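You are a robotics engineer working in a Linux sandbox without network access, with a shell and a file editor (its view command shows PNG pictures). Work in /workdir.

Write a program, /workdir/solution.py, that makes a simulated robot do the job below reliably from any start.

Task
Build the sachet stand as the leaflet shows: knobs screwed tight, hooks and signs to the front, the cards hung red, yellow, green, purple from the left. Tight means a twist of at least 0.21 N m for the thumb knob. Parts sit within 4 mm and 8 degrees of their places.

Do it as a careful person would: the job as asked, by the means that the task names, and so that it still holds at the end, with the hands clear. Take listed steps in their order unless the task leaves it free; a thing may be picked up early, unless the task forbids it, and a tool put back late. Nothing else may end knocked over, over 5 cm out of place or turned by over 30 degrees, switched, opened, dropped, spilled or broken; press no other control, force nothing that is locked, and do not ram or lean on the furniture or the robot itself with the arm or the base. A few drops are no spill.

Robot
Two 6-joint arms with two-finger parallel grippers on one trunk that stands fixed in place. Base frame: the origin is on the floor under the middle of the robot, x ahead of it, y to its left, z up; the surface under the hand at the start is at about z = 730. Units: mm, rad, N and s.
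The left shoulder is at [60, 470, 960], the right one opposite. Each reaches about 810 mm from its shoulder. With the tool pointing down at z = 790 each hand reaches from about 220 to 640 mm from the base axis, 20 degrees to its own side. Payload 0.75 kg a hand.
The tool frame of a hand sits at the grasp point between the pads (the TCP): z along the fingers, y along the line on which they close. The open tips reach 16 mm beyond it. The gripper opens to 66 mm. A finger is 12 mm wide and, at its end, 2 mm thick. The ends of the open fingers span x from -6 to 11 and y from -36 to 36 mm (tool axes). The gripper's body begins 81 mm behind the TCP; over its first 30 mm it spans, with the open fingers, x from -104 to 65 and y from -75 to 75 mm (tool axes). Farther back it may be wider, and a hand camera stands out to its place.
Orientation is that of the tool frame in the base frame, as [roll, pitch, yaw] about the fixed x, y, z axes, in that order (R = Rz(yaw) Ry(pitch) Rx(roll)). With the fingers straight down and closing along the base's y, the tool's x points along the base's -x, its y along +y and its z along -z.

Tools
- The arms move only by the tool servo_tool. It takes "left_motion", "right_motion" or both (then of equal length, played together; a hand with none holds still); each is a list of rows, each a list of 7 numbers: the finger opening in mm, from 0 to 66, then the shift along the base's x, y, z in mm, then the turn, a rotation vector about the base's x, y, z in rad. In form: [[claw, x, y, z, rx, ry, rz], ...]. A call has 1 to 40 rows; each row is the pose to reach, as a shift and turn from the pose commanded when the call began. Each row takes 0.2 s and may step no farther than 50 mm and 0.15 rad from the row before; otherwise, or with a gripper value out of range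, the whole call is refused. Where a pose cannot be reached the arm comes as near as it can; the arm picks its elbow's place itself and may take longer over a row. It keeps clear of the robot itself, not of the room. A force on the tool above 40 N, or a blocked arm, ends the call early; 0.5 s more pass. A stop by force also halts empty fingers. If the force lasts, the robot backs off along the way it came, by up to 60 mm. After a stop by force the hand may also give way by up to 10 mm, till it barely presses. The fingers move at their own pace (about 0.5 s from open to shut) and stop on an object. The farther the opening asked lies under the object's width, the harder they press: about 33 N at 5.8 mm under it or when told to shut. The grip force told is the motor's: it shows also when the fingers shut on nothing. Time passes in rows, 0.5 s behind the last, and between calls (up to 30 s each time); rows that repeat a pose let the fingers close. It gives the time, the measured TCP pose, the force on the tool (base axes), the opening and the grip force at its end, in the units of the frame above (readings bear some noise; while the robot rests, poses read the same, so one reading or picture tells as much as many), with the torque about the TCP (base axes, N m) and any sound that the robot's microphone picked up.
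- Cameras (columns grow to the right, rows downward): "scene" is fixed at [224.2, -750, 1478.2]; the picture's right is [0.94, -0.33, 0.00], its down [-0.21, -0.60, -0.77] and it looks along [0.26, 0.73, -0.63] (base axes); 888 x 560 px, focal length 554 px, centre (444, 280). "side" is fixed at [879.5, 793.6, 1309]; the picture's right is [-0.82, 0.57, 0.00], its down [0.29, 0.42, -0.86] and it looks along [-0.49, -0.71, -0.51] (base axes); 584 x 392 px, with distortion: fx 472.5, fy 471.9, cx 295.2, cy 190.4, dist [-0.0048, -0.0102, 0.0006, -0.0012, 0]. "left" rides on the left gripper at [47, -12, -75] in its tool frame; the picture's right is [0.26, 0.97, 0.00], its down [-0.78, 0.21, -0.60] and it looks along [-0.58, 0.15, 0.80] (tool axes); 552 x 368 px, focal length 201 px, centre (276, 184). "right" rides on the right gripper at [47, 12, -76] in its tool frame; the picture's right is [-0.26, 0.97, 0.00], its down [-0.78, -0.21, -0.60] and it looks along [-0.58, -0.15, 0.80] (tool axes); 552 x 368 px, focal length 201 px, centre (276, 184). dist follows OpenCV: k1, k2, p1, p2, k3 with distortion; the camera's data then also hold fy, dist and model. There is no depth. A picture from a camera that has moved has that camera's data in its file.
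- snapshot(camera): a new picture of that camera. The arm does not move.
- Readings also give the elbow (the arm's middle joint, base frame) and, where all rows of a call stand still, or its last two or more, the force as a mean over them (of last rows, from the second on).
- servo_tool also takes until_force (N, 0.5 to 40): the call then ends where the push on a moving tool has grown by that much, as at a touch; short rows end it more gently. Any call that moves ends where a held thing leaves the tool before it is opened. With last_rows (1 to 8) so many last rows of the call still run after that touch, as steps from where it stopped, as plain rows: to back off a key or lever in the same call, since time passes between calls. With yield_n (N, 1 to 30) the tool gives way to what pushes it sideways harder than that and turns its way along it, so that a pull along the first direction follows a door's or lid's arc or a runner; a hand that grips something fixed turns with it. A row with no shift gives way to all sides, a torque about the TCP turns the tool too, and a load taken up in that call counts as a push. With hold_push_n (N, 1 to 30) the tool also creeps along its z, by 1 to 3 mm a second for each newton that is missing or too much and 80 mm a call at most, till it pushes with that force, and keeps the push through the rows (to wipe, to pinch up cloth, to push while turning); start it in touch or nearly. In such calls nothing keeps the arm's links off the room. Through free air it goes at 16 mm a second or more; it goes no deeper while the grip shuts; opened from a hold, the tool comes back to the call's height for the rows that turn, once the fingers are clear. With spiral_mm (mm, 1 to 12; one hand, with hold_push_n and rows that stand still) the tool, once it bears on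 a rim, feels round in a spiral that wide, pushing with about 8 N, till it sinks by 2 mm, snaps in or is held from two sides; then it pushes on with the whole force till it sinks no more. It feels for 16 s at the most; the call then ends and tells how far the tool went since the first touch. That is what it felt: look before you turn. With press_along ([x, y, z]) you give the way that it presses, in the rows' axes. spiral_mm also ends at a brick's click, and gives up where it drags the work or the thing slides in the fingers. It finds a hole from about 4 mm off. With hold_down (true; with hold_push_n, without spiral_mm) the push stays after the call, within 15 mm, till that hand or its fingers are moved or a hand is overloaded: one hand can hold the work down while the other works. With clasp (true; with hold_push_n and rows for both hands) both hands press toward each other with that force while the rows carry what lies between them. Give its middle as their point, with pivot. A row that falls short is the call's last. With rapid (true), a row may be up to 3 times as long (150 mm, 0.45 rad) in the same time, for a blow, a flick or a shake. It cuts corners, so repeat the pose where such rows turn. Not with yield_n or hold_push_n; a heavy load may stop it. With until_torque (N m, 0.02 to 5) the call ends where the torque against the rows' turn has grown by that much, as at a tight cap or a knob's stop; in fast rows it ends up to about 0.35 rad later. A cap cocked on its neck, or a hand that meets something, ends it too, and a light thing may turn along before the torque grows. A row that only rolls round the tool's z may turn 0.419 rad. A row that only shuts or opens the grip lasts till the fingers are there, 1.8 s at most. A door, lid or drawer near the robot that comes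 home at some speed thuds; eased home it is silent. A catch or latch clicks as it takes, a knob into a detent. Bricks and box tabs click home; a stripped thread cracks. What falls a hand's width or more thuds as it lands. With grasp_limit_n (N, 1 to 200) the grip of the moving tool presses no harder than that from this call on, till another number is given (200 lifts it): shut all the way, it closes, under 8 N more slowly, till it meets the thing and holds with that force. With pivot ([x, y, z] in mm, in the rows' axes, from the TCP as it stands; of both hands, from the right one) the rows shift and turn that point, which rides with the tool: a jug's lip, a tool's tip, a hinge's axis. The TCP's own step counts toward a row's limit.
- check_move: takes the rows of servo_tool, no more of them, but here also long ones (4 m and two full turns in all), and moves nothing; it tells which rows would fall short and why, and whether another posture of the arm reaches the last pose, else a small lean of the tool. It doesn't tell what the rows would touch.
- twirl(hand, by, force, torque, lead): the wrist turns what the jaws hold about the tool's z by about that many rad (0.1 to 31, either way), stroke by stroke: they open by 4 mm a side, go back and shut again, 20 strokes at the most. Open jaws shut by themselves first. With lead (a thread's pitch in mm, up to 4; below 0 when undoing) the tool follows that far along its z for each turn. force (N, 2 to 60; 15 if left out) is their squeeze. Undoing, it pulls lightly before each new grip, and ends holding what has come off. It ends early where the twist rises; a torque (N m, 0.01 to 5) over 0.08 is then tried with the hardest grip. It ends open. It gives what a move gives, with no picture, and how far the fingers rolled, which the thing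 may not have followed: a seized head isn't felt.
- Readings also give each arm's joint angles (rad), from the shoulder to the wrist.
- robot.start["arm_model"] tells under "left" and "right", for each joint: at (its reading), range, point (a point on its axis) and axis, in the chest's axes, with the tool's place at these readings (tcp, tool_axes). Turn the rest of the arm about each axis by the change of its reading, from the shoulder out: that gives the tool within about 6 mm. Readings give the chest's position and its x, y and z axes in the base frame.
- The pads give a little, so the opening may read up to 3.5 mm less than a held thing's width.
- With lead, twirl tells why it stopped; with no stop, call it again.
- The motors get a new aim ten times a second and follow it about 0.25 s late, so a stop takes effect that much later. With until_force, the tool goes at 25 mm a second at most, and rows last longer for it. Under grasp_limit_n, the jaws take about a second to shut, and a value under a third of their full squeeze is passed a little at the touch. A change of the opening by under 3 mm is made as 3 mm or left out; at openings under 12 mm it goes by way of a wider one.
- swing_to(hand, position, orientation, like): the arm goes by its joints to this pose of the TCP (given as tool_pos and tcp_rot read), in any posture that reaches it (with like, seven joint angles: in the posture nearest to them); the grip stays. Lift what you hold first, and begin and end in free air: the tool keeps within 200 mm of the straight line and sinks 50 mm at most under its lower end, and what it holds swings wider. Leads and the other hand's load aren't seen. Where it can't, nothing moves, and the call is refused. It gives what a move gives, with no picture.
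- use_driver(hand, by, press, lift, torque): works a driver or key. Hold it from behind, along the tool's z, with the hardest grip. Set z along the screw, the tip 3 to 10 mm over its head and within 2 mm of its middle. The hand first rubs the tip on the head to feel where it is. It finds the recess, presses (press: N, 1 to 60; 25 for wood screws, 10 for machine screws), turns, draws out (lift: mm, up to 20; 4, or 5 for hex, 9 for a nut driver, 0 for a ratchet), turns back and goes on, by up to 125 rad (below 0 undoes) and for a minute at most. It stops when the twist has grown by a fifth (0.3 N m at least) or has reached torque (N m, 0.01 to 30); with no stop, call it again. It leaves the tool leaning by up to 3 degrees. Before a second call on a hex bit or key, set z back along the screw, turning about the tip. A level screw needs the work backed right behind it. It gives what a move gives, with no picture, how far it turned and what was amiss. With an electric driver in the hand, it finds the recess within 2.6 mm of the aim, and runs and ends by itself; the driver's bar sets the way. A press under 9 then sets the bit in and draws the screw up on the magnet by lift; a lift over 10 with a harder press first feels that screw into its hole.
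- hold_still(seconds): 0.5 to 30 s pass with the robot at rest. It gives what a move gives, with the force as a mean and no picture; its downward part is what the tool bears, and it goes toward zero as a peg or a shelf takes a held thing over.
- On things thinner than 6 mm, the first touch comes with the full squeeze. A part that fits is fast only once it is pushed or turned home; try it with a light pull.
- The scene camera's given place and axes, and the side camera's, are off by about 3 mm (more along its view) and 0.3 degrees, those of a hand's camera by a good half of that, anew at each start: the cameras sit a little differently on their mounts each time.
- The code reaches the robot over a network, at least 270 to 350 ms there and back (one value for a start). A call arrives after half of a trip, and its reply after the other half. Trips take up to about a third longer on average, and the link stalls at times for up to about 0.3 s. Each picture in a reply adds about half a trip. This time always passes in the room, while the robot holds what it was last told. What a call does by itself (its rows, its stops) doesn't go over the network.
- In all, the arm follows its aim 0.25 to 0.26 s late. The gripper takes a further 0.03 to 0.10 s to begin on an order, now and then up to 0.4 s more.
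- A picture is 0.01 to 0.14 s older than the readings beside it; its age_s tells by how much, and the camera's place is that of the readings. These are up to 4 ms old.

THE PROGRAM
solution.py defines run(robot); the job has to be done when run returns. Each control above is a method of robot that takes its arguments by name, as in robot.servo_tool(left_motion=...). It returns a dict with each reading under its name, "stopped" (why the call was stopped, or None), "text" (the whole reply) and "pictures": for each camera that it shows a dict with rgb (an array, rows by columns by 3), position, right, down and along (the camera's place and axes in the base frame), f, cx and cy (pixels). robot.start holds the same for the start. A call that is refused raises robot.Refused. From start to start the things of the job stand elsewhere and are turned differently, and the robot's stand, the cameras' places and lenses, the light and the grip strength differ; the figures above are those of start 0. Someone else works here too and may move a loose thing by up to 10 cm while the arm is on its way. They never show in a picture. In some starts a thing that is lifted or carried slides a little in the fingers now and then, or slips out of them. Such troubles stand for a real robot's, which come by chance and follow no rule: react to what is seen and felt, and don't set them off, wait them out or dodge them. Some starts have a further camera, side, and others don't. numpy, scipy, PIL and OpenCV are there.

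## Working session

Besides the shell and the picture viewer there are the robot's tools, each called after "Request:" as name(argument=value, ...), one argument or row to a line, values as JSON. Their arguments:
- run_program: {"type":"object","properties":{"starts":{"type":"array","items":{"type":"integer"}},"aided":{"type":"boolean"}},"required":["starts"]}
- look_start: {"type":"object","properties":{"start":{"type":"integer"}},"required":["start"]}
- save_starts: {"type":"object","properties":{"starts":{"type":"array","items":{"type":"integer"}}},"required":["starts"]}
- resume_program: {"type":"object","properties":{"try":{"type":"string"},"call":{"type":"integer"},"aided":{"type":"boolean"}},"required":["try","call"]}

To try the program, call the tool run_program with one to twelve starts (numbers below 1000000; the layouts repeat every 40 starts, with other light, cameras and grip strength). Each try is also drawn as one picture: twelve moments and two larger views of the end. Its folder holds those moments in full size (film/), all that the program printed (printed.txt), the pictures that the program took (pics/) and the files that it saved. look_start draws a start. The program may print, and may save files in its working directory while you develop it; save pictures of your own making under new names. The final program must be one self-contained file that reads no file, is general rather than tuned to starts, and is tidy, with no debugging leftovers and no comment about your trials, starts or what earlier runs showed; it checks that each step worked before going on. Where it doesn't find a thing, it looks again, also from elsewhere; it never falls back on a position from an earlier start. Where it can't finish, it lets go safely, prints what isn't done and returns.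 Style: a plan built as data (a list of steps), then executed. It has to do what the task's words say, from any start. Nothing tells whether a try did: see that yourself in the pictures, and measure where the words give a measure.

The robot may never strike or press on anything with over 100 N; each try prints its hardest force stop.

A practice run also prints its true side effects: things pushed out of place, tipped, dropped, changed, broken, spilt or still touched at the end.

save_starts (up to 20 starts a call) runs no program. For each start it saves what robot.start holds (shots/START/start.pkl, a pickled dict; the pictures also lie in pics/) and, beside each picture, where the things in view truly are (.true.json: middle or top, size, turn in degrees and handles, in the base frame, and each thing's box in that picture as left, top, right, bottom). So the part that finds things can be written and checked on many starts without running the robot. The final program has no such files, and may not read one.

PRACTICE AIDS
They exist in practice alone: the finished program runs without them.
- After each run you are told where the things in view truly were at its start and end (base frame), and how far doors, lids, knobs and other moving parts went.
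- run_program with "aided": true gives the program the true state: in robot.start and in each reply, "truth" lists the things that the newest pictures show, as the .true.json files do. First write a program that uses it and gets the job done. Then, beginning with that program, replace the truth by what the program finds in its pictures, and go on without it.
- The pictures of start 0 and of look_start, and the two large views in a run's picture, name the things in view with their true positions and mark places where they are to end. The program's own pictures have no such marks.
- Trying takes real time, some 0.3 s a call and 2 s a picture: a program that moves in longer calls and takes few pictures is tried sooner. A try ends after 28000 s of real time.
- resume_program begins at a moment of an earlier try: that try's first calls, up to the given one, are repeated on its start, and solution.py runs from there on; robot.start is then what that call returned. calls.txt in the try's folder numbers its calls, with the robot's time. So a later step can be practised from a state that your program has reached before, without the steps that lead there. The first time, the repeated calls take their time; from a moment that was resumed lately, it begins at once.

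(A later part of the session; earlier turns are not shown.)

View /workdir/v/a.png

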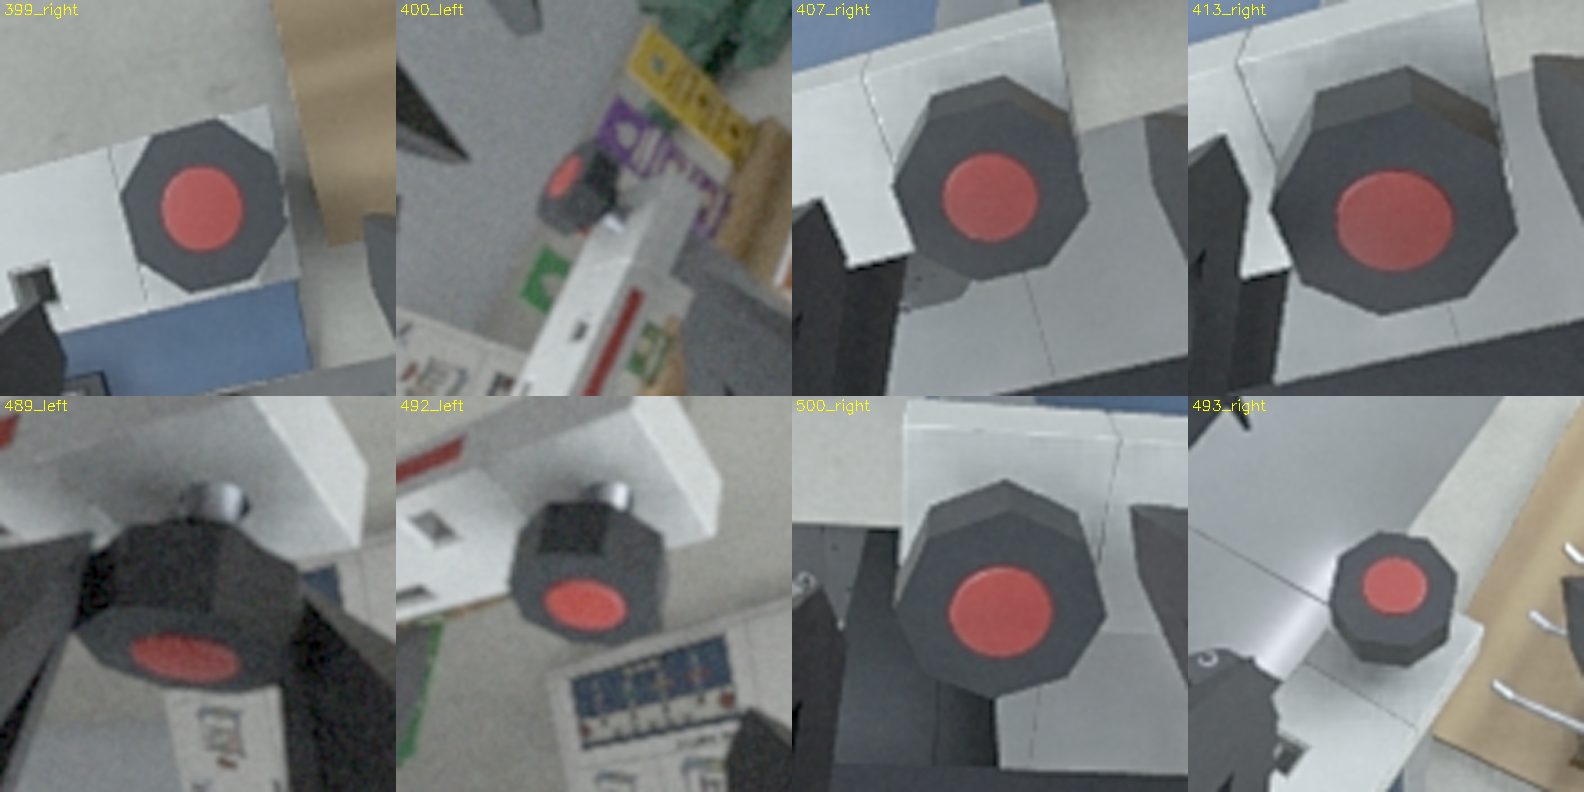

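```bash
cd /workdir; cat src/h_cell.py src/d_parts.py
```

```text
# ---------------------------------------------------------------- moving and looking

STRAIGHT = 1.05
MOUNTING = spread(2.5, 0.25, 4.5)


class Trouble(Exception):
    """A step did not go as it should."""


class NoWay(Trouble):
    """An arm cannot get somewhere."""


class Stuck(Trouble):
    """A part does not come out of its seat."""


class Lost(Trouble):
    """A thing is not where it was taken to be."""

    def __init__(self, name, how="is not where it was"):
        super().__init__(f"the {name} {how}")
        self.name = name


def tolerance(across, along, tilt, spin=None, axis=Z):
    """A matrix that scales a misfit to one: mm across and along an axis, degrees away from it and about it."""
    lengthwise = np.outer(unit(axis), unit(axis))
    crosswise, out = np.eye(3) - lengthwise, np.zeros((6, 6))
    out[:3, :3] = crosswise / across + lengthwise / along
    out[3:, 3:] = crosswise / rad(tilt) + lengthwise / rad(tilt if spin is None else spin)
    return out


def between(A, B, share, point=(0, 0, 0)):
    """A pose on the way from A to B, along which a point that rides with them goes straight."""
    R = turn(share * difference(A, B)[1]) @ A[:3, :3]
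    return pose((1 - share) * apply(A, point) + share * apply(B, point) - R @ np.asarray(point, float), R)


class Cell:
    """The robot, and the estimate of it and of the things around it."""

    def __init__(self, robot):
        self.robot, self.estimate = robot, Estimate()
        self.arms = {hand: Arm(hand, self.estimate, robot.start) for hand in HANDS}
        self.grey, self.homes, self.fixed, self.views, self.unsurveyed = {}, {}, np.zeros((0, 5, 3)), [], set()
        self.random, self.overviews = np.random.default_rng(1), sorted(set(robot.start["pictures"]) - set(HANDS))
        for camera, data in robot.start["pictures"].items():
            self.grey[camera] = grey_level(data["rgb"])
            if camera in HANDS:
                self.calibrate(self.arms[camera], data)
            else:
                self.estimate.put(camera, None, camera_pose(data), MOUNTING)

    def calibrate(self, arm, data):
        """Finds where a hand's camera sits from the outline of that hand's fingers."""
        self.estimate.put(arm.hand, arm.tool, inv(arm.command) @ camera_pose(data), spread(1.6, 0.2, 2.3))
        self.estimate.put("fingers", arm.tool, np.eye(4), spread(0.15, 0.05), fingers_shape(arm.gap))
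        fit = self.estimate.fit(Picture(arm.hand, data, self.grey[arm.hand]), ["fingers"])
        if fit.share > 0.6:
            self.estimate.accept(fit)
        self.estimate.frames["fingers"].shape = None

    def pose(self, name):
        return self.estimate.pose(name)

    def things(self):
        return [name for name, frame in self.estimate.frames.items() if frame.shape and frame.shown]

    # ------------------------------------------------------------ commands

    def call(self, control, **arguments):
        reply = getattr(self.robot, control)(**arguments)
        for arm in self.arms.values():
            arm.read(reply)
        for hand, arm in self.arms.items():
            if arm.held and arm.opening == 0 and arm.gap < 0.4 * arm.grasp:
                self.lose_step(hand)
                raise Lost(self.release(hand, None), "slipped out of the fingers")
        return reply

    def release(self, hand, parent):
        arm = self.arms[hand]
        name, arm.held = arm.held, None
        self.estimate.attach(name, parent)
        return name

    def send(self, hand, commands, **options):
        """Plays joint commands, one a row; steps that are too long for a row are divided. Tells why it stopped early."""
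        arm, poses = self.arms[hand], []
        for q in commands:
            last, T = poses[-1] if poses else arm.command, forward(hand, q)
            shift, swing = difference(last, T)
            count = int(max(norm(shift) / 48, norm(swing) / 0.145)) + 1
            poses += [between(last, T, (i + 1) / count) for i in range(count)]
        for first in range(0, len(poses), 40):
            part = poses[first:first + 40]
            rows = [np.r_[(arm.opening, *difference(arm.command, T))].tolist() for T in part]
            reply = self.call("servo_tool", **{hand + "_motion": rows}, **options)
            arm.command = part[-1]
            if reply["stopped"] or "out of reach" in reply["text"]:
                self.lose_step(hand)
                return reply["stopped"] or "it fell short"
        return None

    def lose_step(self, hand):
        """After a call that moved the command by itself, takes it to lie where the arm rests."""
        arm = self.arms[hand]
        arm.doubt_sag(1.0)
        arm.command, arm.in_step = forward(hand, arm.q), False

    def regain_step(self, hand):
        """Sets the command anew as a whole pose, the one that holds the arm where it is."""
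        arm = self.arms[hand]
        sag = arm.lead(arm.q) - arm.friction[:, 0]
        T = forward(hand, arm.q + sag)
        try:
            self.call("swing_to", hand=hand, position=T[:3, 3].tolist(), like=np.insert(arm.q, 2, 0).tolist(),
                      orientation=Rotation.from_matrix(T[:3, :3]).as_euler("xyz").tolist())
        except self.robot.Refused:
            return
        arm.command, arm.in_step = T, True
        arm.doubt_sag(0)

    def follow(self, hand, path):
        """Moves the readings along a path through free air, then eases the command so that the joints do not creep.

        An arm that is nearly straight reads its own friction as a large force; after such a stop it goes on more slowly.
        """
        arm = self.arms[hand]
        for _ in range(4):
            before, (commands, way) = arm.q, arm.commands(path)
            stopped = self.send(hand, [*commands, commands[-1], commands[-1], path[-1] + arm.lead(path[-1])])
            if not stopped:
                return arm.learn(before, commands[-1], way)
            if "force" not in stopped or arm.q[2] > STRAIGHT:
                break
            path = [arm.q, *path[min(np.abs(np.array(path) - arm.q).sum(1).argmin() + 1, len(path) - 1):]]
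            path = [q for a, b in zip(path, path[1:]) for q in ([(a + b) / 2, b] if a[2] < STRAIGHT else [b])]
        raise Trouble(f"the {hand} arm was stopped: {stopped}")

    def urge(self, hand, path, extra=0.0):
        """Follows a path as far as what the tool touches allows; the extra is added to the commands and stays."""
        commands = list(np.array(self.arms[hand].commands(path)[0]) + extra)
        return self.send(hand, commands + commands[-1:])

    def rest(self, hand, rows=1, **options):
        """Commands the arm to where it is, so that it presses on nothing; the fingers go to their opening."""
        arm = self.arms[hand]
        return self.send(hand, [arm.q + arm.lead(arm.q)] * rows, **options)

    def fingers(self, hand, opening, **options):
        arm = self.arms[hand]
        arm.opening = opening
        self.call("servo_tool", **{hand + "_motion": [[float(opening), 0, 0, 0, 0, 0, 0]] * 2}, **options)
        return arm.gap

    def roll(self, hand, angle, **options):
        """Turns the tool about its own axis by the wrist's last joint alone. Tells why it stopped early."""
        arm = self.arms[hand]
        count = int(abs(angle) / (0.4 if arm.in_step else 0.14)) + 1
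        rows = [np.r_[arm.opening, 0, 0, 0, angle * (i + 1) / count * arm.command[:3, 2]].tolist() for i in range(count)]
        reply = self.call("servo_tool", **{hand + "_motion": (rows + rows[-1:])[:40]}, **options)
        arm.command = arm.command @ pose(R=Rz(angle * min(40 / count, 1)))
        if reply["stopped"]:
            self.lose_step(hand)
        return reply["stopped"]

    def line(self, hand, T, pace=12.0, point=(0, 0, 0)):
        """Readings along the straight way to a true pose, pace mm apart."""
        arm = self.arms[hand]
        now = arm.true_pose()
        count = int(max(norm(apply(T, point) - apply(now, point)) / pace, norm(difference(now, T)[1]) / (0.006 * pace))) + 1
        path = [arm.solve(between(now, T, (i + 1) / count, point)) for i in range(count)]
        if min(map(joint_room, path)) < -0.02 or np.abs(np.diff([arm.q, *path], axis=0)).max() > 0.6:
            raise NoWay(f"the {hand} arm cannot go straight there")
        return path

    def slide(self, hand, T, pace=12.0, point=(0, 0, 0)):
        self.follow(hand, self.line(hand, T, pace, point))

    def settle(self, hand, T, within, point=(0, 0, 0), tries=5):
        """Nudges the tool toward a close pose until its misfit is within the tolerance; gives the misfit that is left."""
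        arm = self.arms[hand]
        for attempt in range(tries + 1):
            q, misfit = arm.fewest_joints(T, point, within)
            if misfit < 1 or attempt == tries or np.array_equal(q, arm.q):
                return misfit
            count = int(np.abs(q - arm.q).max() / rad(2.5)) + 1
            self.follow(hand, np.linspace(arm.q, q, count + 1)[1:])

    # ------------------------------------------------------------ keeping clear

    def obstacles(self, hand, ignore=()):
        other = self.arms[OTHER[hand]]
        skip = {*ignore, self.arms[hand].held, other.held}
        parts = [placed(self.pose(n), SHAPES[n].boxes) for n in self.things() if n not in skip]
        parts += [placed(self.pose(n), FULL_RACKS[n]) for n in self.things() if n in self.unsurveyed]
        parts += [] if other.hand in skip else [other.boxes(other.q, other.gap)]
        return np.concatenate([TRUNK, self.fixed, *parts])

    def clearance(self, hand, path, obstacles, gap=None):
        """The least distance from the obstacles at each point of a path."""
        arm = self.arms[hand]
        boxes = np.concatenate([arm.boxes(q, arm.gap if gap is None else gap) for q in path])
        return separation(boxes, obstacles).reshape(len(path), -1).min(1)

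    def route(self, hand, goal):
        """Corners of a short way in joint space that keeps its distance, less so near ends that lie closer than that."""
        arm, obstacles, nodes, verdicts = self.arms[hand], self.obstacles(hand), [self.arms[hand].q, goal], {}
        wider = np.zeros(len(arm.boxes(goal, arm.gap)))
        if arm.held:
            wider[len(SLACK):] = 0.05 * np.ptp(corners(SHAPES[arm.held].boxes).reshape(-1, 3), axis=0).max()

        def survey(path):
            boxes = np.concatenate([arm.boxes(q, arm.gap) for q in path])
            room = separation(boxes, obstacles, 56.0).reshape(len(path), -1)
            return corners(boxes)[:, ::7].reshape(len(path), -1, 2, 3), room

        def clear(path):
            places, room = survey(path)
            away = norm(places[:, None] - ends, axis=4).max(3)
            needed = (np.minimum(room_at_ends - 2, margin / 2.5) + margin / 160 * np.maximum(away - 15, 0)).min(1)
            return bool(np.all(room >= np.minimum(needed, margin * (1 + wider / 38))))

        def passable(i, j):
            if (i, j) not in verdicts:
                path = np.linspace(nodes[i], nodes[j], int(lengths[i, j] / 25) + 2)
                verdicts[i, j] = verdicts[j, i] = all(clear(path[k::4]) for k in (2, 0, 1, 3))
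                lengths[i, j] = lengths[j, i] = lengths[i, j] * verdicts[i, j]
            return verdicts[i, j]

        def detour():
            q = nodes[0] + np.clip(self.random.uniform(-1, 2), 0, 1) * (goal - nodes[0])
            T = arm.pose_at(self.random.choice(nodes) if self.random.random() < 0.3 else q)
            inward = unit((shoulder(hand) - T[:3, 3]) * [1, 1, 0])
            ways = [Z, -T[:3, 2], *(self.random.normal(size=(2, 3)) * 0.7 + Z + inward / 2)]
            return arm.solve(shifted(T, 320 / 12 ** self.random.random() * unit(self.random.choice(ways))))

        ends, room_at_ends = survey(nodes)
        for margin in (38, 38, 38, 28, 20, 14, 10):
            verdicts = {leg: verdict for leg, verdict in verdicts.items() if verdict or margin == 38}
            lengths = np.abs(np.array(nodes)[:, None] - nodes) @ [600, 600, 450, 200, 200, 120] + 80
            for leg in verdicts:
                lengths[leg] *= verdicts[leg]
            while (toward := dijkstra(lengths, indices=1, return_predecessors=True)[1])[0] >= 0:
                way = [0]
                while way[-1] != 1:
                    way.append(toward[way[-1]])
                if all(passable(*leg) for leg in sorted(zip(way, way[1:]), key=min)):
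                    return [nodes[i] for i in way[1:]]
            nodes += [q for q in (detour() for _ in range(70)) if joint_room(q) > 0.02 and clear([q])]
        raise NoWay(f"no clear way for the {hand} arm")

    def travel(self, hand, T, pace=40.0):
        """Takes the tool to a true pose by a clear way."""
        arm = self.arms[hand]
        goal = arm.solve(T)
        if joint_room(goal) < 0:
            raise NoWay(f"the {hand} arm does not reach there")
        if not arm.in_step and self.clearance(hand, [arm.q], self.obstacles(hand))[0] > 20:
            self.regain_step(hand)
        path = [arm.q]
        for corner in self.route(hand, goal):
            a, b = path[-1], corner
            if np.abs(b - a).max() > 1e-6:
                dense = np.array([forward(hand, q) for q in np.linspace(a, b, 9)])
                steps = np.array([list(map(norm, difference(A, B))) for A, B in zip(dense, dense[1:])]).sum(0)
                count = int(1.25 * max(steps[0] / pace, steps[1] / (0.0033 * pace))) + 1
                share = np.linspace(0, 1, count + 1)[1:]
                path += list(a + np.outer(share - 0.12 * np.sin(2 * np.pi * share), b - a))
        self.follow(hand, path[1:] or [goal])

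    # ------------------------------------------------------------ pictures

    def snap(self, camera):
        """A new picture. The fixed cameras see the same again and again, which must not make them any surer."""
        if camera in self.overviews:
            self.estimate.loosen(camera, 0.25 * MOUNTING)
        return self.picture(camera, self.robot.snapshot(camera=camera)["pictures"][camera])

    def picture(self, camera, data):
        return self.masked(Picture(camera, data, self.grey[camera]))

    def masked(self, picture):
        """The picture with the arms blocked out."""
        camera, eye, picture.blocked = picture.name, inv(self.pose(picture.name)), 0 * picture.blocked
        for hand, arm in self.arms.items():
            if hand == camera:
                hulls = [apply(arm.true_pose(), (np.array(h) + [0, arm.gap / 2, 0]) * [1, s, 1])
                         for h in FINGER_OUTLINES for s in (-1, 1)]
            else:
                boxes = arm.boxes(arm.q, arm.gap)[:len(gripper_boxes(0)) + 3]
                boxes[:, 4] += 2
                hulls = corners(boxes)
            for hull in hulls:
                points = apply(eye, hull)
                if hand == camera or points[:, 2].min() > 10:
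                    pixels = np.clip(picture.project(points), -9e3, 9e3).astype(np.int32)
                    cv2.fillConvexPoly(picture.blocked, cv2.convexHull(pixels), 1)
        picture.blocked = cv2.dilate(picture.blocked, np.ones((7, 7), np.uint8))
        return picture

    def look(self, camera, names, picture=None, least=0.45):
        """Fits the named things to a picture; those that it bears out correct the estimate. Gives the fit."""
        picture = picture or self.snap(camera)
        first = self.estimate.fit(picture, names)
        if first.merit < 0.6:
            first = max(first, self.estimate.fit(picture, names, 4), key=lambda fit: fit.merit)
        fit = first
        for _ in range(2):
            good = [n for n in fit.counts if fit.counts[n] >= 5 and fit.support[n] >= least]
            if len(good) == sum(count >= 5 for count in fit.counts.values()) or not good:
                break
            fit = self.estimate.fit(picture, good)
        if good and fit.merit > 0.51:
            self.estimate.accept(fit)
        return Fit(fit.step, fit.shrink, fit.surprise, {**first.support, **fit.support}, {**first.counts, **fit.counts})


# ---------------------------------------------------------------- the things of the job; each one's front faces its own -y

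UPRIGHT = pose(R=Rx(np.pi / 2))
SOCKETS = [(-135, 30), (135, 30)]
PLATE_TOP, SOCKET_TOP, HOLDER_TOP, HOLDER_Y = 6.0, 50.0, 18.5, -47.0
POST_LENGTH, STUD_TOP, BAR_THICKNESS = 200.0, 226.0, 14.0
HOOK_HOLES, HOOK_Y, SLOT_Y = (-93, -31, 31, 93), -7.0, 10.0
WIRE = np.array([[0, -7, 10], [0, -54, 10.3], [0, -68.5, 15.5]])
CARD_HOLE = np.array([[-8, 122], [8, 122], [8, 132.3], [0, 140.6], [-8, 132.3]])
COLOURS = ("red", "yellow", "green", "purple")


def lattice(xs, ys, zs):
    return np.array([(x, y, z) for x in xs for y in ys for z in zs], float)


def foot_shape():
    shape = Shape().box((0, 0, PLATE_TOP / 2), (304, 124, PLATE_TOP), "blue")
    shape.paint(lattice((-135, -70, 70, 135), (-45, -5), [PLATE_TOP]), Z, "blue")
    shape.paint(lattice((-60, 0, 60), [45], [PLATE_TOP]), Z, "blue")
    shape.paint(lattice((-30, 0, 30), [HOLDER_Y], [HOLDER_TOP]), Z, "dark")
    for x, y in SOCKETS:
        shape.prism(rectangle(x, y, 31, 31), PLATE_TOP, SOCKET_TOP, "blue", skip="b", weight=0.5)
        shape.loop(rectangle(x, y, 21, 21), SOCKET_TOP, "any", inside=False, weight=0.5)
    shape.prism(rectangle(0, HOLDER_Y, 89, 18), PLATE_TOP, HOLDER_TOP, "dark")
    return shape.loop(rectangle(0, HOLDER_Y, 71, 5), HOLDER_TOP, "dark", weight=0.4)


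def bar_shape():
    shape = Shape().box((0, 0, BAR_THICKNESS / 2), (298, 34, BAR_THICKNESS), "any")
    shape.paint(lattice((-114, -62, 0, 62, 114), [-5], [BAR_THICKNESS]), Z, "white")
    shape.paint(lattice((-112, 112), [9], [BAR_THICKNESS]), Z, "white")
    shape.paint(lattice((-90, -30, 30, 90), [-17], [7]), -Y, "red")
    for x, _ in SOCKETS:
        shape.loop(ring(x, 0, 4.6), BAR_THICKNESS, "white", inside=False)
    for x in HOOK_HOLES:
        shape.loop(rectangle(x, HOOK_Y, 8.3, 8.3), BAR_THICKNESS, "white", inside=False)
    shape.loop(rectangle(0, SLOT_Y, 150.8, 4.6), BAR_THICKNESS, "white", inside=False)
    return shape.loop(rectangle(0, 7, 220, 6), 17, "red", UPRIGHT)


def post_shape():
    shape = Shape().box((0, 0, POST_LENGTH / 2), (20, 20, POST_LENGTH), "any")
    for side in (X, Y, -X, -Y):
        shape.paint(lattice([0], [0], (20, 60, 100, 140, 180)) + 10 * side, side, "steel")
    return shape.rod((0, 0, POST_LENGTH), (0, 0, STUD_TOP), 4).loop(ring(0, 0, 3.8, 10), STUD_TOP, "any")


def hook_shape():
    shape = Shape().box((0, 0, 9), (14, 14, 18), "dark").box((0, 0, -6), (7, 7, 12), "any", weight=0.5)
    shape.rod(WIRE[0], WIRE[1], 2).rod(WIRE[1], WIRE[2], 2).paint(np.linspace((0, -16, 10), WIRE[1], 5), 0 * Z, "steel")
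    shape.paint(lattice((-3, 3), (-3, 3), [18]), Z, "dark")
    for side in (X, Y, -X):
        shape.paint(lattice([0], [0], (5, 13)) + 7 * side, side, "dark")
    return shape.edge(WIRE[2] - 1.5 * X, WIRE[2] + 1.5 * X, 9 * Y, 9 * Y, "any")


def knob_shape():
    shape = Shape().prism(ring(0, 0, 15, 8, np.pi / 8), 4.5, 16, "dark").prism(ring(0, 0, 8, 8), 0, 4.5, None)
    shape.paint(np.c_[ring(0, 0, 3, 4), [16] * 4], Z, "red").paint(np.c_[ring(0, 0, 11, 6), [16] * 6], Z, "dark")
    return shape.loop(ring(0, 0, 7), 16, "red")


def card_shape(colour):
    shape = Shape().box((0, 0, 75), (42, 1.5, 150), colour)
    for side in (Y, -Y):
        shape.paint(lattice((-14, 14), [0], (45, 75, 105, 120, 140)) + 0.75 * side, side, colour)
        shape.loop(CARD_HOLE, 0.75 * side[1], colour, UPRIGHT, inside=False)
    return shape


def sign_shape(width, height):
    return Shape().box((0, 0, height / 2), (width, 4, height), "any")


def tray_shape(middle, racks):
    shape = Shape().box((*middle, 4), (260, 300, 8), "wood")
    shape.paint(lattice((-115, -40, 40, 115), (-135, -60, 60, 135), [8]) + (*middle, 0), Z, "wood")
    for x, y, width, depth, top in racks:
        shape.prism(rectangle(x, y, width, depth), 8, top, "wood", skip="b", weight=0.35)
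    return shape


TRAYS = ("left tray", "right tray")
FULL_RACKS = {"left tray": boxes_from([((-50, 50), (-15, 15), (0, 236))]),
              "right tray": boxes_from([((-120, 120), (120, 130), (0, 160))])}
SHAPES = {
    "edge": Shape().edge(-450 * Y, 450 * Y, 50 * X, 50 * X, "any"),
    "foot": foot_shape(), "bar": bar_shape(), "plate": sign_shape(70, 52), "header": sign_shape(150, 62),
    "left tray": tray_shape((15, -110), [(0, 0, 108.5, 38, 43), (44, -155, 174, 26, 22)]),
    "right tray": tray_shape((0, 20), [(0, 125, 253, 27, 38), (0, 0, 169, 22, 22), (0, -90, 88.5, 22, 22)]),
    **{f"post {i}": post_shape() for i in (1, 2)}, **{f"knob {i}": knob_shape() for i in (1, 2)},
    **{f"hook {i}": hook_shape() for i in (1, 2, 3, 4)}, **{f"{c} card": card_shape(c) for c in COLOURS}}


# ---------------------------------------------------------------- the room that an arm takes

FINGER = [((-3, 9), (0, 3), (2, 16)), ((-9, 12), (0, 8), (-16, 2)), ((-16, 17), (1, 15), (-36, -16)),
          ((-23, 31), (3, 24), (-62, -36)), ((-22, 22), (3, 25), (-80, -62))]
PADS = boxes_from([((-3, 9), (-8, 8), (-6, 16))])
FINGER_OUTLINES = [
    [(-3, 0, 16), (10, 0, 16), (-3, 3, 16), (10, 3, 16), (-24, 4, -56), (-24, 22, -56), (19, 4, -40), (20, 20, -40),
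     (21, 24, -62), (21, 4, -62)],
    [(x, y, z) for x, z in [(18, -40), (27, -46), (31, -52), (31.5, -57), (28, -61), (20, -62)] for y in (4, 23)],
    [(x, y, z) for x in (-22, 21.5) for y in (4, 25) for z in (-58, -78)]]
FINGER_EDGES = [((9.7, 2.2, 12.8), (17.7, 16.6, -24.9), (-8, -2, -2)), ((8, -0.4, 15), (-1, -0.6, 14.4), (0, 2, -10)),
                ((-2, -0.1, 9.4), (-18.9, 4.3, -39.6), (8, 3, 0))]
GRIPPER_BODY = boxes_from([((-22, 22), (-75, 75), (-102, -80)), ((20, 66), (-25, 25), (-102, -73)),
                           ((-105, -20), (-24, 24), (-138, -98)), ((-45, 38), (-32, 32), (-225, -102))])
UPPER_ARM_BOXES = boxes_from([((-30, 30), (-40, 40), (0, 300)), ((-30, 90), (-40, 40), (270, 335))])
FOREARM_BOXES = boxes_from([((-30, 30), (-35, 35), (0, 300))])
SLACK = np.array([4, 2, 0, 0, 0] * 2 + [-2] * 4 + [-12] * 3)
TRUNK_FRONT = 178.0
BEAM = Shape().prism(rectangle(TRUNK_FRONT - 219, 0, 438, 1220), 780, 834, None)
TRUNK = boxes_from([((-260, TRUNK_FRONT + 6), (-610, 610), (774, 840)), ((-240, -170), (-35, 35), (834, 1700))])


def gripper_boxes(gap):
    fingers = [(x, [s * (gap / 2 + v) for v in y], z) for s in (-1, 1) for x, y, z in FINGER]
    return np.concatenate([boxes_from(fingers), GRIPPER_BODY])


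def fingers_shape(gap):
    shape = Shape()
    for mirror in ([1, -1, 1], [1, 1, 1]):
        for a, b, face in np.array(FINGER_EDGES):
            shape.edge((a + gap / 2 * Y) * mirror, (b + gap / 2 * Y) * mirror, face * mirror, face * mirror, "dark")
    return shape
```

```bash
cd /workdir; cat src/k_foot.py src/m_ways.py; cat src/b_kinematics.py | head -60
```

```text
# ---------------------------------------------------------------- bringing the foot within reach

Hold = namedtuple("Hold", "hand socket lean height width")
GYRATION, STRIDE = 155.0, 25.0
HOLDS = [Hold(hand, np.array(socket, float), np.sin(rad(30)) * np.array(way), 30, 31)
         for hand, socket in product(HANDS, SOCKETS) for way in ((0, 0), (1, 0), (-1, 0), (0, 1), (0, -1))]
HOLDS += [Hold(hand, np.array(socket, float), np.sin(rad(60)) * np.array(way), 100, 20)
          for hand, socket in product(HANDS, SOCKETS) for way in ((-np.sign(socket[0]), 0), (0, 1))]


def turned(vectors, yaw):
    c, s = np.cos(yaw), np.sin(yaw)
    return np.stack([c * vectors[..., 0] - s * vectors[..., 1], s * vectors[..., 0] + c * vectors[..., 1]], -1)


def dragged(states, sockets, shifts):
    """Where the foot (x, y, yaw) gets to when one of its sockets is pulled over the table like a pin."""
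    lever = turned(sockets, states[:, 2])
    swing = (lever[:, 0] * shifts[:, 1] - lever[:, 1] * shifts[:, 0]) / (GYRATION ** 2 + (lever ** 2).sum(1))
    return np.c_[states[:, :2] + lever + shifts - turned(lever, swing), wrap(states[:, 2] + swing)]


def foot_distance(states, state):
    return norm(states[..., :2] - state[:2], axis=-1) + 150 * np.abs(wrap(states[..., 2] - state[2]))


def half_depth(states):
    """How far the foot reaches from its middle along the base's x."""
    return 152 * np.abs(np.cos(states[..., 2])) + 62 * np.abs(np.sin(states[..., 2]))


def room_on_table(states, outlines):
    """The distance from the foot to the nearest of some rectangles, each given by its four corners."""
    own = states[:, None, :2] + turned(rectangle(0, 0, 304, 124)[None], states[:, None, 2])
    room = np.full(len(states), np.inf)
    for outline in outlines:
        sides = np.broadcast_to(unit(np.diff(outline[:3], axis=0)), (len(states), 2, 2))
        axes = np.concatenate([sides, unit(np.diff(own[:, :3], axis=1))], 1).transpose(0, 2, 1)
        a, b = own @ axes, outline @ axes
        room = np.minimum(room, np.maximum(a.min(1) - b.max(1), b.min(1) - a.max(1)).max(1))
    return room


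def drag_plan(start, held, toll, graspable, arrived):
    """The cheapest row of (hold, foot state) to a good place; changes of grip and tight spots cost extra."""
    sockets = np.array([hold.socket for hold in HOLDS])
    strides = STRIDE * ring(0, 0, 1, 12)
    least = np.full((len(HOLDS), 64, 90, 90), 255, np.uint8)
    reached, regripped, waiting = [], np.zeros(least.shape[1:], bool), {}

    def cells_of(nodes):
        return nodes[:, 3].astype(int), *(np.floor(nodes[:, :3] / [15, 15, rad(4)]).astype(int) % least.shape[1:]).T

    def queue(cost, states, hold, parents):
        nodes = np.c_[states, hold, parents].astype(np.float32)
        nodes = nodes[(least[cells_of(nodes)] > cost) & graspable(states, np.asarray(hold))]
        nodes = nodes[np.unique(np.ravel_multi_index(cells_of(nodes), least.shape), return_index=True)[1]]
        if len(nodes):
            least[cells_of(nodes)] = cost
            waiting.setdefault(cost, []).append(nodes)

    for hold in range(len(HOLDS)):
        queue(0 if hold == held else 8, start[None], [hold], [-1])
    while waiting and (cost := min(waiting)) < 220:
        nodes, rest = np.split(np.vstack(waiting.pop(cost)), [6000])
        if len(rest):
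            waiting[cost] = [rest]
        nodes = nodes[least[cells_of(nodes)] == cost]
        tolls = toll(nodes[:, :3])
        nodes, tolls = nodes[tolls >= 0], tolls[tolls >= 0]
        (hold, *cells), numbers = cells_of(nodes), sum(map(len, reached)) + np.arange(len(nodes))
        reached.append(nodes)
        misfit = arrived(nodes[:, :3])
        if len(nodes) and misfit.min() < 1:
            path, number, reached = [], numbers[misfit.argmin()], np.vstack(reached)
            while number >= 0:
                path.insert(0, (int(reached[number, 3]), reached[number, :3].astype(float)))
                number = int(reached[number, 4])
            return path
        for extra in set(tolls.tolist()):
            each = np.repeat(np.flatnonzero(tolls == extra), len(strides))
            moved = dragged(nodes[each, :3], sockets[hold[each]], np.resize(strides, (len(each), 2)))
            queue(cost + 1 + extra, moved, hold[each], numbers[each])
        fresh = np.flatnonzero(~regripped[tuple(cells)])
        regripped[tuple(cells)] = True
        for other in range(len(HOLDS) if len(fresh) else 0):
            queue(cost + 8 + bool(HOLDS[other].lean.any()), nodes[fresh, :3], np.full(len(fresh), other), numbers[fresh])
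    return None


class FootWork(Hands):
    station = None

    def foot_state(self):
        T = self.pose("foot")
        return np.array([T[0, 3], T[1, 3], yaw_of(T)])

    def displaced(self):
        return self.station is not None and foot_distance(self.foot_state(), self.station) > 25

    def apart_from_foot(self, *kinds):
        """The poses of the parts of these kinds that do not ride on the foot."""
        names = [n for n in self.things() if kind_of(n) in kinds and n not in self.company("foot")]
        return np.reshape([self.pose(n) for n in names], (-1, 4, 4))

    def outline(self, name):
        return corners(placed(self.pose(name), SHAPES[name].boxes[:1]))[0, [0, 4, 6, 2], :2]

    def outlines(self):
        """What the foot must not run into on the table."""
        return [self.outline(n) for n in self.things() if n != "foot" and self.estimate.frames[n].parent is None]

    def awkwardness(self, states):
        """How ill a place suits the stand: it should face the robot, near the table's edge, each stud in a hand's reach."""
        studs = states[:, None, :2] + turned(np.array(SOCKETS, float)[None], states[:, None, 2])
        reach = np.min([norm(studs - shoulder(hand)[:2], axis=2) for hand in HANDS], 0).max(1)
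        yaw = wrap(states[:, 2] + np.pi / 2)
        overhang = np.maximum(self.edge + half_depth(states), TRUNK_FRONT + 102) - states[:, 0]
        hooks = self.apart_from_foot("hook")
        room = (np.abs(studs[:, :, None] - hooks[:, :2, 3]) * [0.7, 1]).max(3) - 45 * np.abs(hooks[:, 2, 0])
        lacks = [(4, reach - 540), (4, overhang), (1, 95 - room.min((1, 2), initial=95)),
                 (4, 6 - room_on_table(states, self.outlines()))]
        cost = states[:, 0] - self.edge + 0.4 * np.abs(states[:, 1]) + 2 * np.abs(deg(yaw))
        return cost + sum(weight * np.maximum(lack, 0) for weight, lack in lacks)

    def least_awkwardness(self):
        x, y, yaw = np.meshgrid(self.edge + np.arange(64, 130, 6), np.arange(-300, 200, 5), rad(np.arange(-114, -65, 3)))
        return self.awkwardness(np.c_[x.ravel(), y.ravel(), yaw.ravel()]).min()

    def socket_grips(self, hold):
        approach = np.r_[hold.lean, -np.sqrt(1 - hold.lean @ hold.lean)]
        closings = [closing for closing in (X, -X, Y, -Y) if closing @ approach == 0]
        return [grip_at(np.r_[hold.socket, hold.height], closing, approach) for closing in closings]

    def usable(self, hold):
        """A free hand takes a socket from above, or else the post that stands in it from the side."""
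        posts = [self.estimate.relative(n, "foot")[:2, 3] for n in self.company("foot") if kind_of(n) == "post"]
        filled = any(norm(post - hold.socket) < 20 for post in posts)
        return hold.hand in self.free_hands() and filled == (hold.height > SOCKET_TOP)

    def plan_drag(self, enough, barred, held, nudge, overhang):
        """The foot may nudge a tray a little, and hang over the table's edge a little: any farther and it catches there."""
        start, outlines = self.foot_state(), self.outlines()
        least = min(-nudge, room_on_table(start[None], outlines)[0] - 0.5)
        front = min(start[0] - half_depth(start) - 1, self.edge - overhang)
        back = max(start[0] + half_depth(start) + 1, self.fixed[1, 0, 0] - self.fixed[1, 4, 0] - 10)
        tall, (hands, sockets, leans, *_) = self.apart_from_foot("card", "post")[:, :2, 3], map(np.array, zip(*HOLDS))
        shoulders, free = np.array([shoulder(hand) for hand in hands]), np.array([self.usable(hold) for hold in HOLDS])

        def toll(states):
            depth, room = half_depth(states), room_on_table(states, outlines)
            tolls = np.array([14, 5, 1, 0])[np.digitize(room, [-3, 3, 10])]
            tolls += np.digitize(self.edge + depth - states[:, 0], [10, 20, 30])
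            return np.where((states[:, 0] - depth > front) & (states[:, 0] + depth < back) & (room > least), tolls, -1)

        def graspable(states, hold):
            point, lean = states[:, :2] + turned(sockets[hold], states[:, 2]), turned(leans[hold], states[:, 2])
            clear = free[hold] & (norm((point - 95 * lean)[:, None] - tall, axis=2).min(1, initial=999) > 95)
            clear &= point[:, 0] > TRUNK_FRONT + 62 + 55 * norm(lean, axis=1) + 200 * np.maximum(lean[:, 0], 0)
            for bad, state in barred:
                clear &= (hold != bad) | (foot_distance(states, state) > 22)
            return clear & (norm(point - 205 * lean - shoulders[hold, :2], axis=1) < 580)

        return drag_plan(start, held, toll, graspable, lambda states: self.awkwardness(states) / enough)

    def stroke(self, hand, grip, states):
        """Readings that carry a gripped socket through as many of these foot states as the arm can."""
        arm, obstacles, path = self.arms[hand], self.obstacles(hand, [*self.company("foot"), OTHER[hand]]), []
        for x, y, yaw in states:
            q = arm.solve(flat(x, y, TABLE, yaw) @ grip)
            jumps = path and np.abs(q - path[-1]).max() > 0.7
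            if joint_room(q) < 0.03 or jumps or self.clearance(hand, [q], obstacles, 46)[0] < 9:
                break
            path.append(q)
        return path

    def leave_socket(self, hand):
        self.rest(hand)
        self.fingers(hand, 52)
        self.back_off(hand, "foot")
        self.estimate.loosen("foot", spread(1, 0, 0, 0.5))
        self.look(hand, self.near("foot", 450))

    def bring_foot(self):
        """Drags the heavy foot by its sockets to the station, a short way at a time."""
        enough, hold, grip, barred, plan = self.least_awkwardness() + 22, None, None, [], None
        for attempt in range(60):
            now = self.foot_state()
            if not plan or len(plan) == 1 or foot_distance(now, plan[0][1]) > 14:
                plan = (self.plan_drag(enough + attempt, barred, hold, 8, 30)
                        or self.plan_drag(enough + attempt + 40, barred, hold, 18, 45))
            if plan is None:
                raise NoWay("there is no way to bring the foot within reach")
            while len(plan) > 1 and plan[0][0] != plan[1][0]:
                plan.pop(0)
            states = [now] + [state for _, state in takewhile(lambda node: node[0] == plan[0][0], plan[1:])]
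            goes_on = len(plan) > 1 and plan[0][0] == hold
            if hold is not None and not (goes_on and self.holds_on(HOLDS[hold], grip, states)):
                self.leave_socket(HOLDS[hold].hand)
                hold = None
            if len(plan) == 1:
                self.station = self.foot_state()
                return
            hand = HOLDS[plan[0][0]].hand
            if hold is None:
                grip = max(self.socket_grips(HOLDS[plan[0][0]]), key=lambda g: self.stroke_merit(hand, g, states))
                feasible = len(self.stroke(hand, grip, states))
                if feasible < min(3, len(states)):
                    barred, plan = barred + [(plan[0][0], states[feasible])], None
                    continue
                self.park(OTHER[hand])
                self.reach_for(hand, "foot", grip, 52)
                hold = plan[0][0]
                if abs(self.fingers(hand, 0) - HOLDS[hold].width) > 4.5:
                    raise Lost("foot", "is not between the fingers")
            count = min(6, len(self.stroke(hand, grip, states)))
            plan = plan[max(count - 1, 0):]
            if count < 2 or self.pull(HOLDS[hold], grip, states[:count]) < 8:
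                barred, plan = barred + [(hold, states[1])], None
        raise Trouble("the foot did not get within reach")

    def holds_on(self, hold, grip, states):
        """Tells whether the fingers are still low enough on the socket, and the arm can go on."""
        height = apply(self.arms[hold.hand].true_pose(), PAD)[2] - TABLE
        return height < hold.height + 13 and len(self.stroke(hold.hand, grip, states)) > 1

    def stroke_merit(self, hand, grip, states):
        path = self.stroke(hand, grip, states)
        return len(path) - 0.1 * max((abs(q[5]) for q in path), default=0)

    def pull(self, hold, grip, states):
        """The foot holds the arm back, so the arm aims a little beyond; a stop by force only ends the stroke early."""
        hand, socket, arm = hold.hand, hold.socket, self.arms[hold.hand]
        start, poses = apply(arm.true_pose(), PAD), [flat(x, y, TABLE, yaw) @ grip for x, y, yaw in states]
        poses.append(shifted(poses[-1], 9 * unit(poses[-1][:3, 3] - poses[-2][:3, 3])))
        self.urge(hand, [arm.solve(between(a, b, share)) for a, b in zip(poses, poses[1:]) for share in (0.5, 1)])
        pad = apply(arm.true_pose(), PAD)
        yaw = states[np.argmin([norm(apply(T, PAD) - pad) for T in poses[:-1]])][2]
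        self.estimate.put("foot", None, flat(*(pad[:2] - turned(socket, yaw)), TABLE, yaw), spread(0.5, 0.05, 0.1))
        self.estimate.loosen("foot", spread(5, 0, 0, 6), pose((*socket, 0)))
        brushed = [tray for tray in TRAYS if room_on_table(np.array(states), [self.outline(tray)]).min() < 12]
        for tray in brushed:
            self.estimate.loosen(tray, spread(5, 0, 0, 2))
        if abs(arm.gap - hold.width) > 4.5:
            raise Lost("foot", "slipped out of the fingers")
        self.look(hand, ["foot", *brushed])
        picture = self.snap("scene")
        self.look("scene", ["foot", *brushed], picture)
        self.roll_call(picture)
        return norm(pad - start)


# ---------------------------------------------------------------- how each part is held and where it may go

@dataclass
class Grip:
    """The tool's pose on a part, which the fingers may tip by the skew. A rough grip only takes it to a free place."""
    cost: float
    pose: np.ndarray
    width: float
    opening: float
    skew: np.ndarray = field(default_factory=pose)
    rough: bool = False


def grips_about(points, closings, leans, width, opening, toll=0.08, short=0.0):
    """The fingers lean about the line on which they close, above zero with the camera on top, and stop short of a point."""
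    return [Grip(toll * abs(lean) + 3 * (lean < 0) + extra,
                 backed(grip_at(point, closing, turn(rad(lean) * closing) @ -Z), short), width, opening)
            for (*point, extra), closing, lean in product(points, closings, leans)]


def variants(grips, toll, **changes):
    return [replace(grip, cost=grip.cost + toll, **changes) for grip in grips]


def bar_grips():
    places = [(0, 0, 12, 0), (0, 0, 15, 4), (0, 0, 18.5, 25),
              (-30, 0, 13, 10), (30, 0, 13, 10), (-60, 0, 13, 28), (60, 0, 13, 28)]
    grips = grips_about(places, (Y, -Y), (0, 12, 24, 34, 44, -12, -24, -34), 34, 52)
    far = grips_about([(x, 0, 16, x * x / 100) for x in (-50, -25, 0, 25, 50)], (Y, -Y), (0, 24, 34, 44, -24, -34), 35, 58)
    return grips + [grip for angle in (-13, 13) for grip in variants(far, 14, skew=pose(R=Rx(rad(angle))), rough=True)]


def hook_grips():
    """A hook that lies down is pinched with the fingertips, or moved by its wire or by the ends of its block and peg."""
    grips = grips_about([(0, 0, 14, 0)], (X, -X), (0, 15, 30, 42, -20), 14, 28)
    grips += grips_about([(0, 0, 9, 10)], (X, -X), (-42, -60), 14, 28, short=8)
    grips += grips_about([(0, 0, 10, 20)], (Y, -Y), (0, 25, 42, -25, -44), 14, 28, short=13.5)
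    grips += variants(grips_about([(0, 0, 10, 0)], (Y, -Y), (66, 90, -66, -90), 14, 28, 0, 13.5), 14, rough=True)
    onto = lambda side, lean: Rz(rad(lean)) @ X * -side
    ends = [Grip(height + 0.1 * abs(lean), grip_at((height * side, 0, 3), closing, onto(side, lean)), 30, 46, rough=True)
            for side, height, closing, lean in product((1, -1), (6, 9), (Z, -Z), (0, 18, -18, 35, -35))]
    wires = [Grip(3 * short - y / 5, backed(grip_at((0, y, 10), closing, onto(side, lean)), short), 3.5, 20, rough=True)
             for side, y, short, closing, lean in product((1, -1), (-20, -34), (5, 8, 10), (Z, -Z), (0, 22, -22))]
    return grips + ends + variants(ends, 12, opening=38) + wires


def knob_grips():
    """A knob that is taken by its corners turns between the pads."""
    flats, leans = np.c_[ring(0, 0, 1, 8), np.zeros(8)], (0, 18, 32, 45, 58, -22, -38)
    grips = grips_about([(0, 0, 13.5, 0)], flats, leans, 27.7, 46)
    return grips + variants(grips, 14, skew=pose(R=Rz(np.pi / 8)), opening=42)


Kind = namedtuple("Kind", "grips snug attitudes", defaults=[()])
AROUND = (X, Y, -X, -Y)
LYING = [turn(np.pi / 2 * axis) for axis in AROUND]
CARD_GRIPS = grips_about([(-13, 0, 145, 0), (13, 0, 145, 0)], (Y, -Y), (0, 20, 32, 44), 1.5, 20)
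KINDS = {
    "plate": Kind(grips_about([(0, 0, 42, 0)], (Y, -Y), (0, 15, 30, 45, -20), 4, 24), 14),
    "header": Kind(grips_about([(0, 0, 52, 0)], (Y, -Y), (0, 15, 30, 45, -20), 4, 24), 14),
    "post": Kind(grips_about([(0, 0, 100, 0), (0, 0, 125, 2)], AROUND, (55, 70, 82), 20, 38, 0)
                 + grips_about([(0, 0, 100, 12)], AROUND, (55, 70, 85), 20, 38, 0, short=5), 42, LYING),
    "bar": Kind(bar_grips(), 0, [LEVEL]),
    "knob": Kind(knob_grips(), 0, [LEVEL]),
    "hook": Kind(hook_grips(), 12, [Rx(rad(22)), *LYING[1:]]),
    "card": Kind(CARD_GRIPS + variants(CARD_GRIPS, 12, skew=pose(R=Rx(rad(3))), opening=34), 30)}


def socket_seats(side):
    return [Seat("foot", flat(*SOCKETS[side], 8, k * np.pi / 2), 42, (10, 10, 0), (2, 2), (1.5, 1.5), (4, 4), (2, 2))
            for k in range(4)]


def hole_seat(on, x, y, z):
    return Seat(on, pose((x, y, z)), 12, (3.5, 3.5, -12), (2, 2), (0.3, 0.3), (0.5, 0.5), (2, 2), dip=4,
                play=(0.4, 1.4, 0.4, 1.5), droop=2.7)


SIGN_SEATS = {"plate": Seat("foot", pose((0, HOLDER_Y, 8)), 10.5, (35, 0, 0), (3, 0), (2.5, 0), (6, 0), (0, 6)),
              "header": Seat("bar", pose((0, SLOT_Y, 4)), 10, (75, 0, 0), (1.5, 0), (2.5, 0), (6, 0), (0, 8))}


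def rack_seats(seats, rack, depth):
    """Seats like these in the rack that a part came from, where it can be taken with another grip."""
    return [replace(seat, on=place.parent, place=place.base @ pose(R=seat.place[:3, :3]), depth=depth, toll=40)
            for seat in seats for place in rack]


class Spot(Seat):
    """A free place, where a part lies as it happens to."""

    def approach(self, height, *_):
        return pose(height * self.place[2, :3])


class Ways(Seating):
    def free_places(self, name, attitude=LEVEL, count=150):
        """Seats on the table and on the trays where a part lies clear of everything else."""
        trays, seats = [(inv(self.pose(n)), SHAPES[n].boxes[0]) for n in TRAYS], []
        obstacles = np.concatenate([self.surroundings(name), self.fixed])
        parts = np.concatenate([placed(self.pose(n), SHAPES[n].boxes) for n in self.things() if n not in (name, *BASES)])
        boxes = boxes_from([np.percentile(corners(SHAPES[name].boxes).reshape(-1, 3) @ attitude.T, (0, 100), axis=0).T])
        bottom = boxes[0, 0, 2] - boxes[0, 4, 2]
        roomy = boxes.copy()
        boxes[:, 4] += [10, 10, -1.5]
        roomy[:, 4] += 32
        for x, y, yaw in self.random.uniform((self.edge + 45, -500, -np.pi), (600, 600, np.pi), (4000, 3)):
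            raised = any(np.all(np.abs(apply(back, (x, y, 0)) - box[0])[:2] < box[4, :2] - 30) for back, box in trays)
            T = flat(x, y, TABLE + 8 * raised - bottom, yaw)
            if len(seats) < count and separation(placed(T, boxes), obstacles, 1).min() > 0:
                place = inv(self.pose("left tray")) @ T @ pose(R=attitude)
                toll = 8 if separation(placed(T, roomy), parts, 1).min() > 0 else 26
                seats.append(Spot("left tray", place, 0, toll=toll, play=(3, 5, 3, 3), skill="set_down"))
        return seats

    def fitness(self, name, T, free, holds, taking, leeway=0):
        """The strain of each of these (hand, grip) on a part between one pose and another, where it has come free."""
        grips, out = KINDS[kind_of(name)].grips, {}
        obstacles = {hand: self.obstacles(hand, [name, OTHER[hand]]) for hand in HANDS}
        for boxes in obstacles.values():
            boxes[:, 4] -= leeway
        for hand, number in holds:
            grip = grips[number]
            held, cost = grip.skew @ grip.pose if taking else grip.pose, 0.0
            for share, tool in ((1, T @ held), (0.3, backed(T @ held, STANDOFF + 3)), (0.3, free @ held)):
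                cost += share * self.strain(hand, tool, grip.opening, obstacles[hand]) if cost < np.inf else 0
            if cost < np.inf:
                out[hand, number] = cost
        return out

    def first_holds(self, name, free, holds, shunned):
        """What it costs to take a part as it lies. Only for want of better ones do holds count that graze other things."""
        costs = {}
        for leeway in (0, 3, 6):
            if min(costs.values(), default=np.inf) > 14 * leeway + 10:
                for hold, strain in self.fitness(name, self.pose(name), free, holds, True, leeway).items():
                    costs.setdefault(hold, strain + 14 * leeway + 10 * shunned.count((name, *hold)))
        return costs

    def way_for(self, name, free, goals, relays, shunned):
        """The cheapest row of (hand, grip, seat) that takes a part to one of its goals, by way of a relay if that is better.

        Where there is no such row, it goes to the relay that offers the most good grips, and is looked at anew from there.
        """
        def at(seat, holds):
            T = seat.frame(self.estimate)
            holds = [hold for hold in holds if isinstance(seat, Spot) or not grips[hold[1]].rough]
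            return self.fitness(name, T, T @ seat.approach(22), holds, False)

        def cheapest(first, second, seat):
            legs = [(first[hold] + strain + grips[hold[1]].cost + seat.toll, [(*hold, seat)])
                    for hold, strain in second.items() if hold in first]
            return min(legs, key=cost_of, default=(np.inf, []))

        grips = KINDS[kind_of(name)].grips
        every = [(hand, number) for hand in HANDS for number in range(len(grips))]
        start = self.first_holds(name, free, every, shunned)
        ends = [(seat, at(seat, every)) for seat in goals]
        best = min((cheapest(start, end, seat) for seat, end in ends), key=cost_of, default=(np.inf, []))
        stops = relays(name) if best[0] > 14 else ()
        legs = sorted((cheapest(start, at(relay, start), relay) for relay in stops), key=cost_of)
        for cost, leg in legs:
            if cost + 10 < best[0]:
                again = at(leg[0][2], {hold for _, end in ends for hold in end})
                onward = min((cheapest(again, end, seat) for seat, end in ends), key=cost_of)
                best = min(best, (cost + 10 + onward[0], leg + onward[1]), key=cost_of)
        if best[0] == np.inf:
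            firm = [hold for hold in every if grips[hold[1]].cost < 9]
            ease = lambda seat: sum(strain < 8 for strain in at(seat, firm).values()) / len(firm)
            halves = [(300 + cost - 300 * ease(leg[0][2]), leg) for cost, leg in legs[:25] if leg]
            best = min(halves, key=cost_of, default=best)
        return best


# ---------------------------------------------------------------- the arms' build

SIDE = {"left": -1, "right": 1}
LOWEST = np.array([-3.054, -1.815, 0.25, -3.054, 0.15, -3.054])
HIGHEST = np.array([3.054, 1.222, 3.107, 3.054, 2.199, 3.054])
UPPER_ARM, FOREARM, HAND = np.array([59.55, 0, 300]), 300.0, 199.7
DOWN = np.diag([-1.0, 1, -1])


def shoulder(hand):
    return np.array([60, -470.0 * SIDE[hand], 960])


def links(hand, q):
    """The poses of the upper arm, the forearm and the tool, then a point on each joint's axis and that axis."""
    s, base = SIDE[hand], shoulder(hand)
    waist = Rz(s * q[0])
    upper = waist @ Ry(q[1])
    elbow = base + upper @ UPPER_ARM
    fore = upper @ Ry(q[2])
    wrist = elbow + FOREARM * fore[:, 2]
    rolled = fore @ Rz(s * q[3])
    bent = rolled @ Ry(q[4])
    tool = pose(wrist + HAND * bent[:, 2], bent @ Rz(s * q[5]))
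    axes = np.array([s * Z, waist[:, 1], waist[:, 1], s * fore[:, 2], rolled[:, 1], s * bent[:, 2]])
    return pose(base, upper), pose(elbow, fore), tool, np.array([base, base, elbow, wrist, wrist, wrist]), axes


def forward(hand, q):
    return links(hand, q)[2]


def jacobian(hand, q, point):
    """How each joint shifts a point (base frame) that rides on the tool, and how it turns the tool."""
    pivots, axes = links(hand, q)[3:]
    return np.vstack([np.cross(axes, point - pivots).T, axes.T])


def inverse(hand, T):
    """The joint angles for a tool pose, elbow up; the arm is left straight where the pose lies too far."""
    s, w = SIDE[hand], T[:3, 3] - HAND * T[:3, 2] - shoulder(hand)
    upper, kink = norm(UPPER_ARM), np.arctan2(UPPER_ARM[0], UPPER_ARM[2])
    cosine = (w @ w - upper ** 2 - FOREARM ** 2) / (2 * upper * FOREARM)
    fold = np.arccos(max(cosine, -1)) if cosine < 1 else 1 - cosine
    q1, q3 = np.arctan2(w[1], w[0]), fold + kink
    q2 = np.arctan2(np.hypot(w[0], w[1]), w[2]) - np.arctan2(FOREARM * np.sin(fold), upper + FOREARM * np.cos(fold)) - kink
    M = (Rz(q1) @ Ry(q2 + q3)).T @ T[:3, :3]
    return np.array([s * q1, q2, q3, s * np.arctan2(M[1, 2], M[0, 2]), np.arccos(np.clip(M[2, 2], -1, 1)),
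                     s * np.arctan2(M[2, 1], -M[2, 0])])


def within_reach(hand, T, reach=592.0):
    """The pose itself, or one that is as much nearer the shoulder as the arm's length asks."""
    w = T[:3, 3] - HAND * T[:3, 2] - shoulder(hand)
    return shifted(T, min(np.sqrt(max(reach ** 2 - w[2] ** 2, 0)) - norm(w[:2]), 0) * unit(w * [1, 1, 0]))


def joint_room(q):
```

```bash
cd /workdir; python3 dev/pl.py 056_start111 1560 1900 left,right 6 .5 1; tail -c 300 runs/056_start111/calls.txt
```

```text
50 pictures
_tool
1037 2197.2 s snapshot
1038 2202.2 s servo_tool
1039 2202.4 s snapshot
1040 2207.6 s servo_tool
1041 2207.9 s snapshot
1042 2209.4 s servo_tool
1043 2210.4 s servo_tool
1044 2211.4 s servo_tool
1045 2212.4 s servo_tool
1046 2213.4 s servo_tool
1047 2214.4 s servo_tool
1048 2222.7 s servo_tool
```

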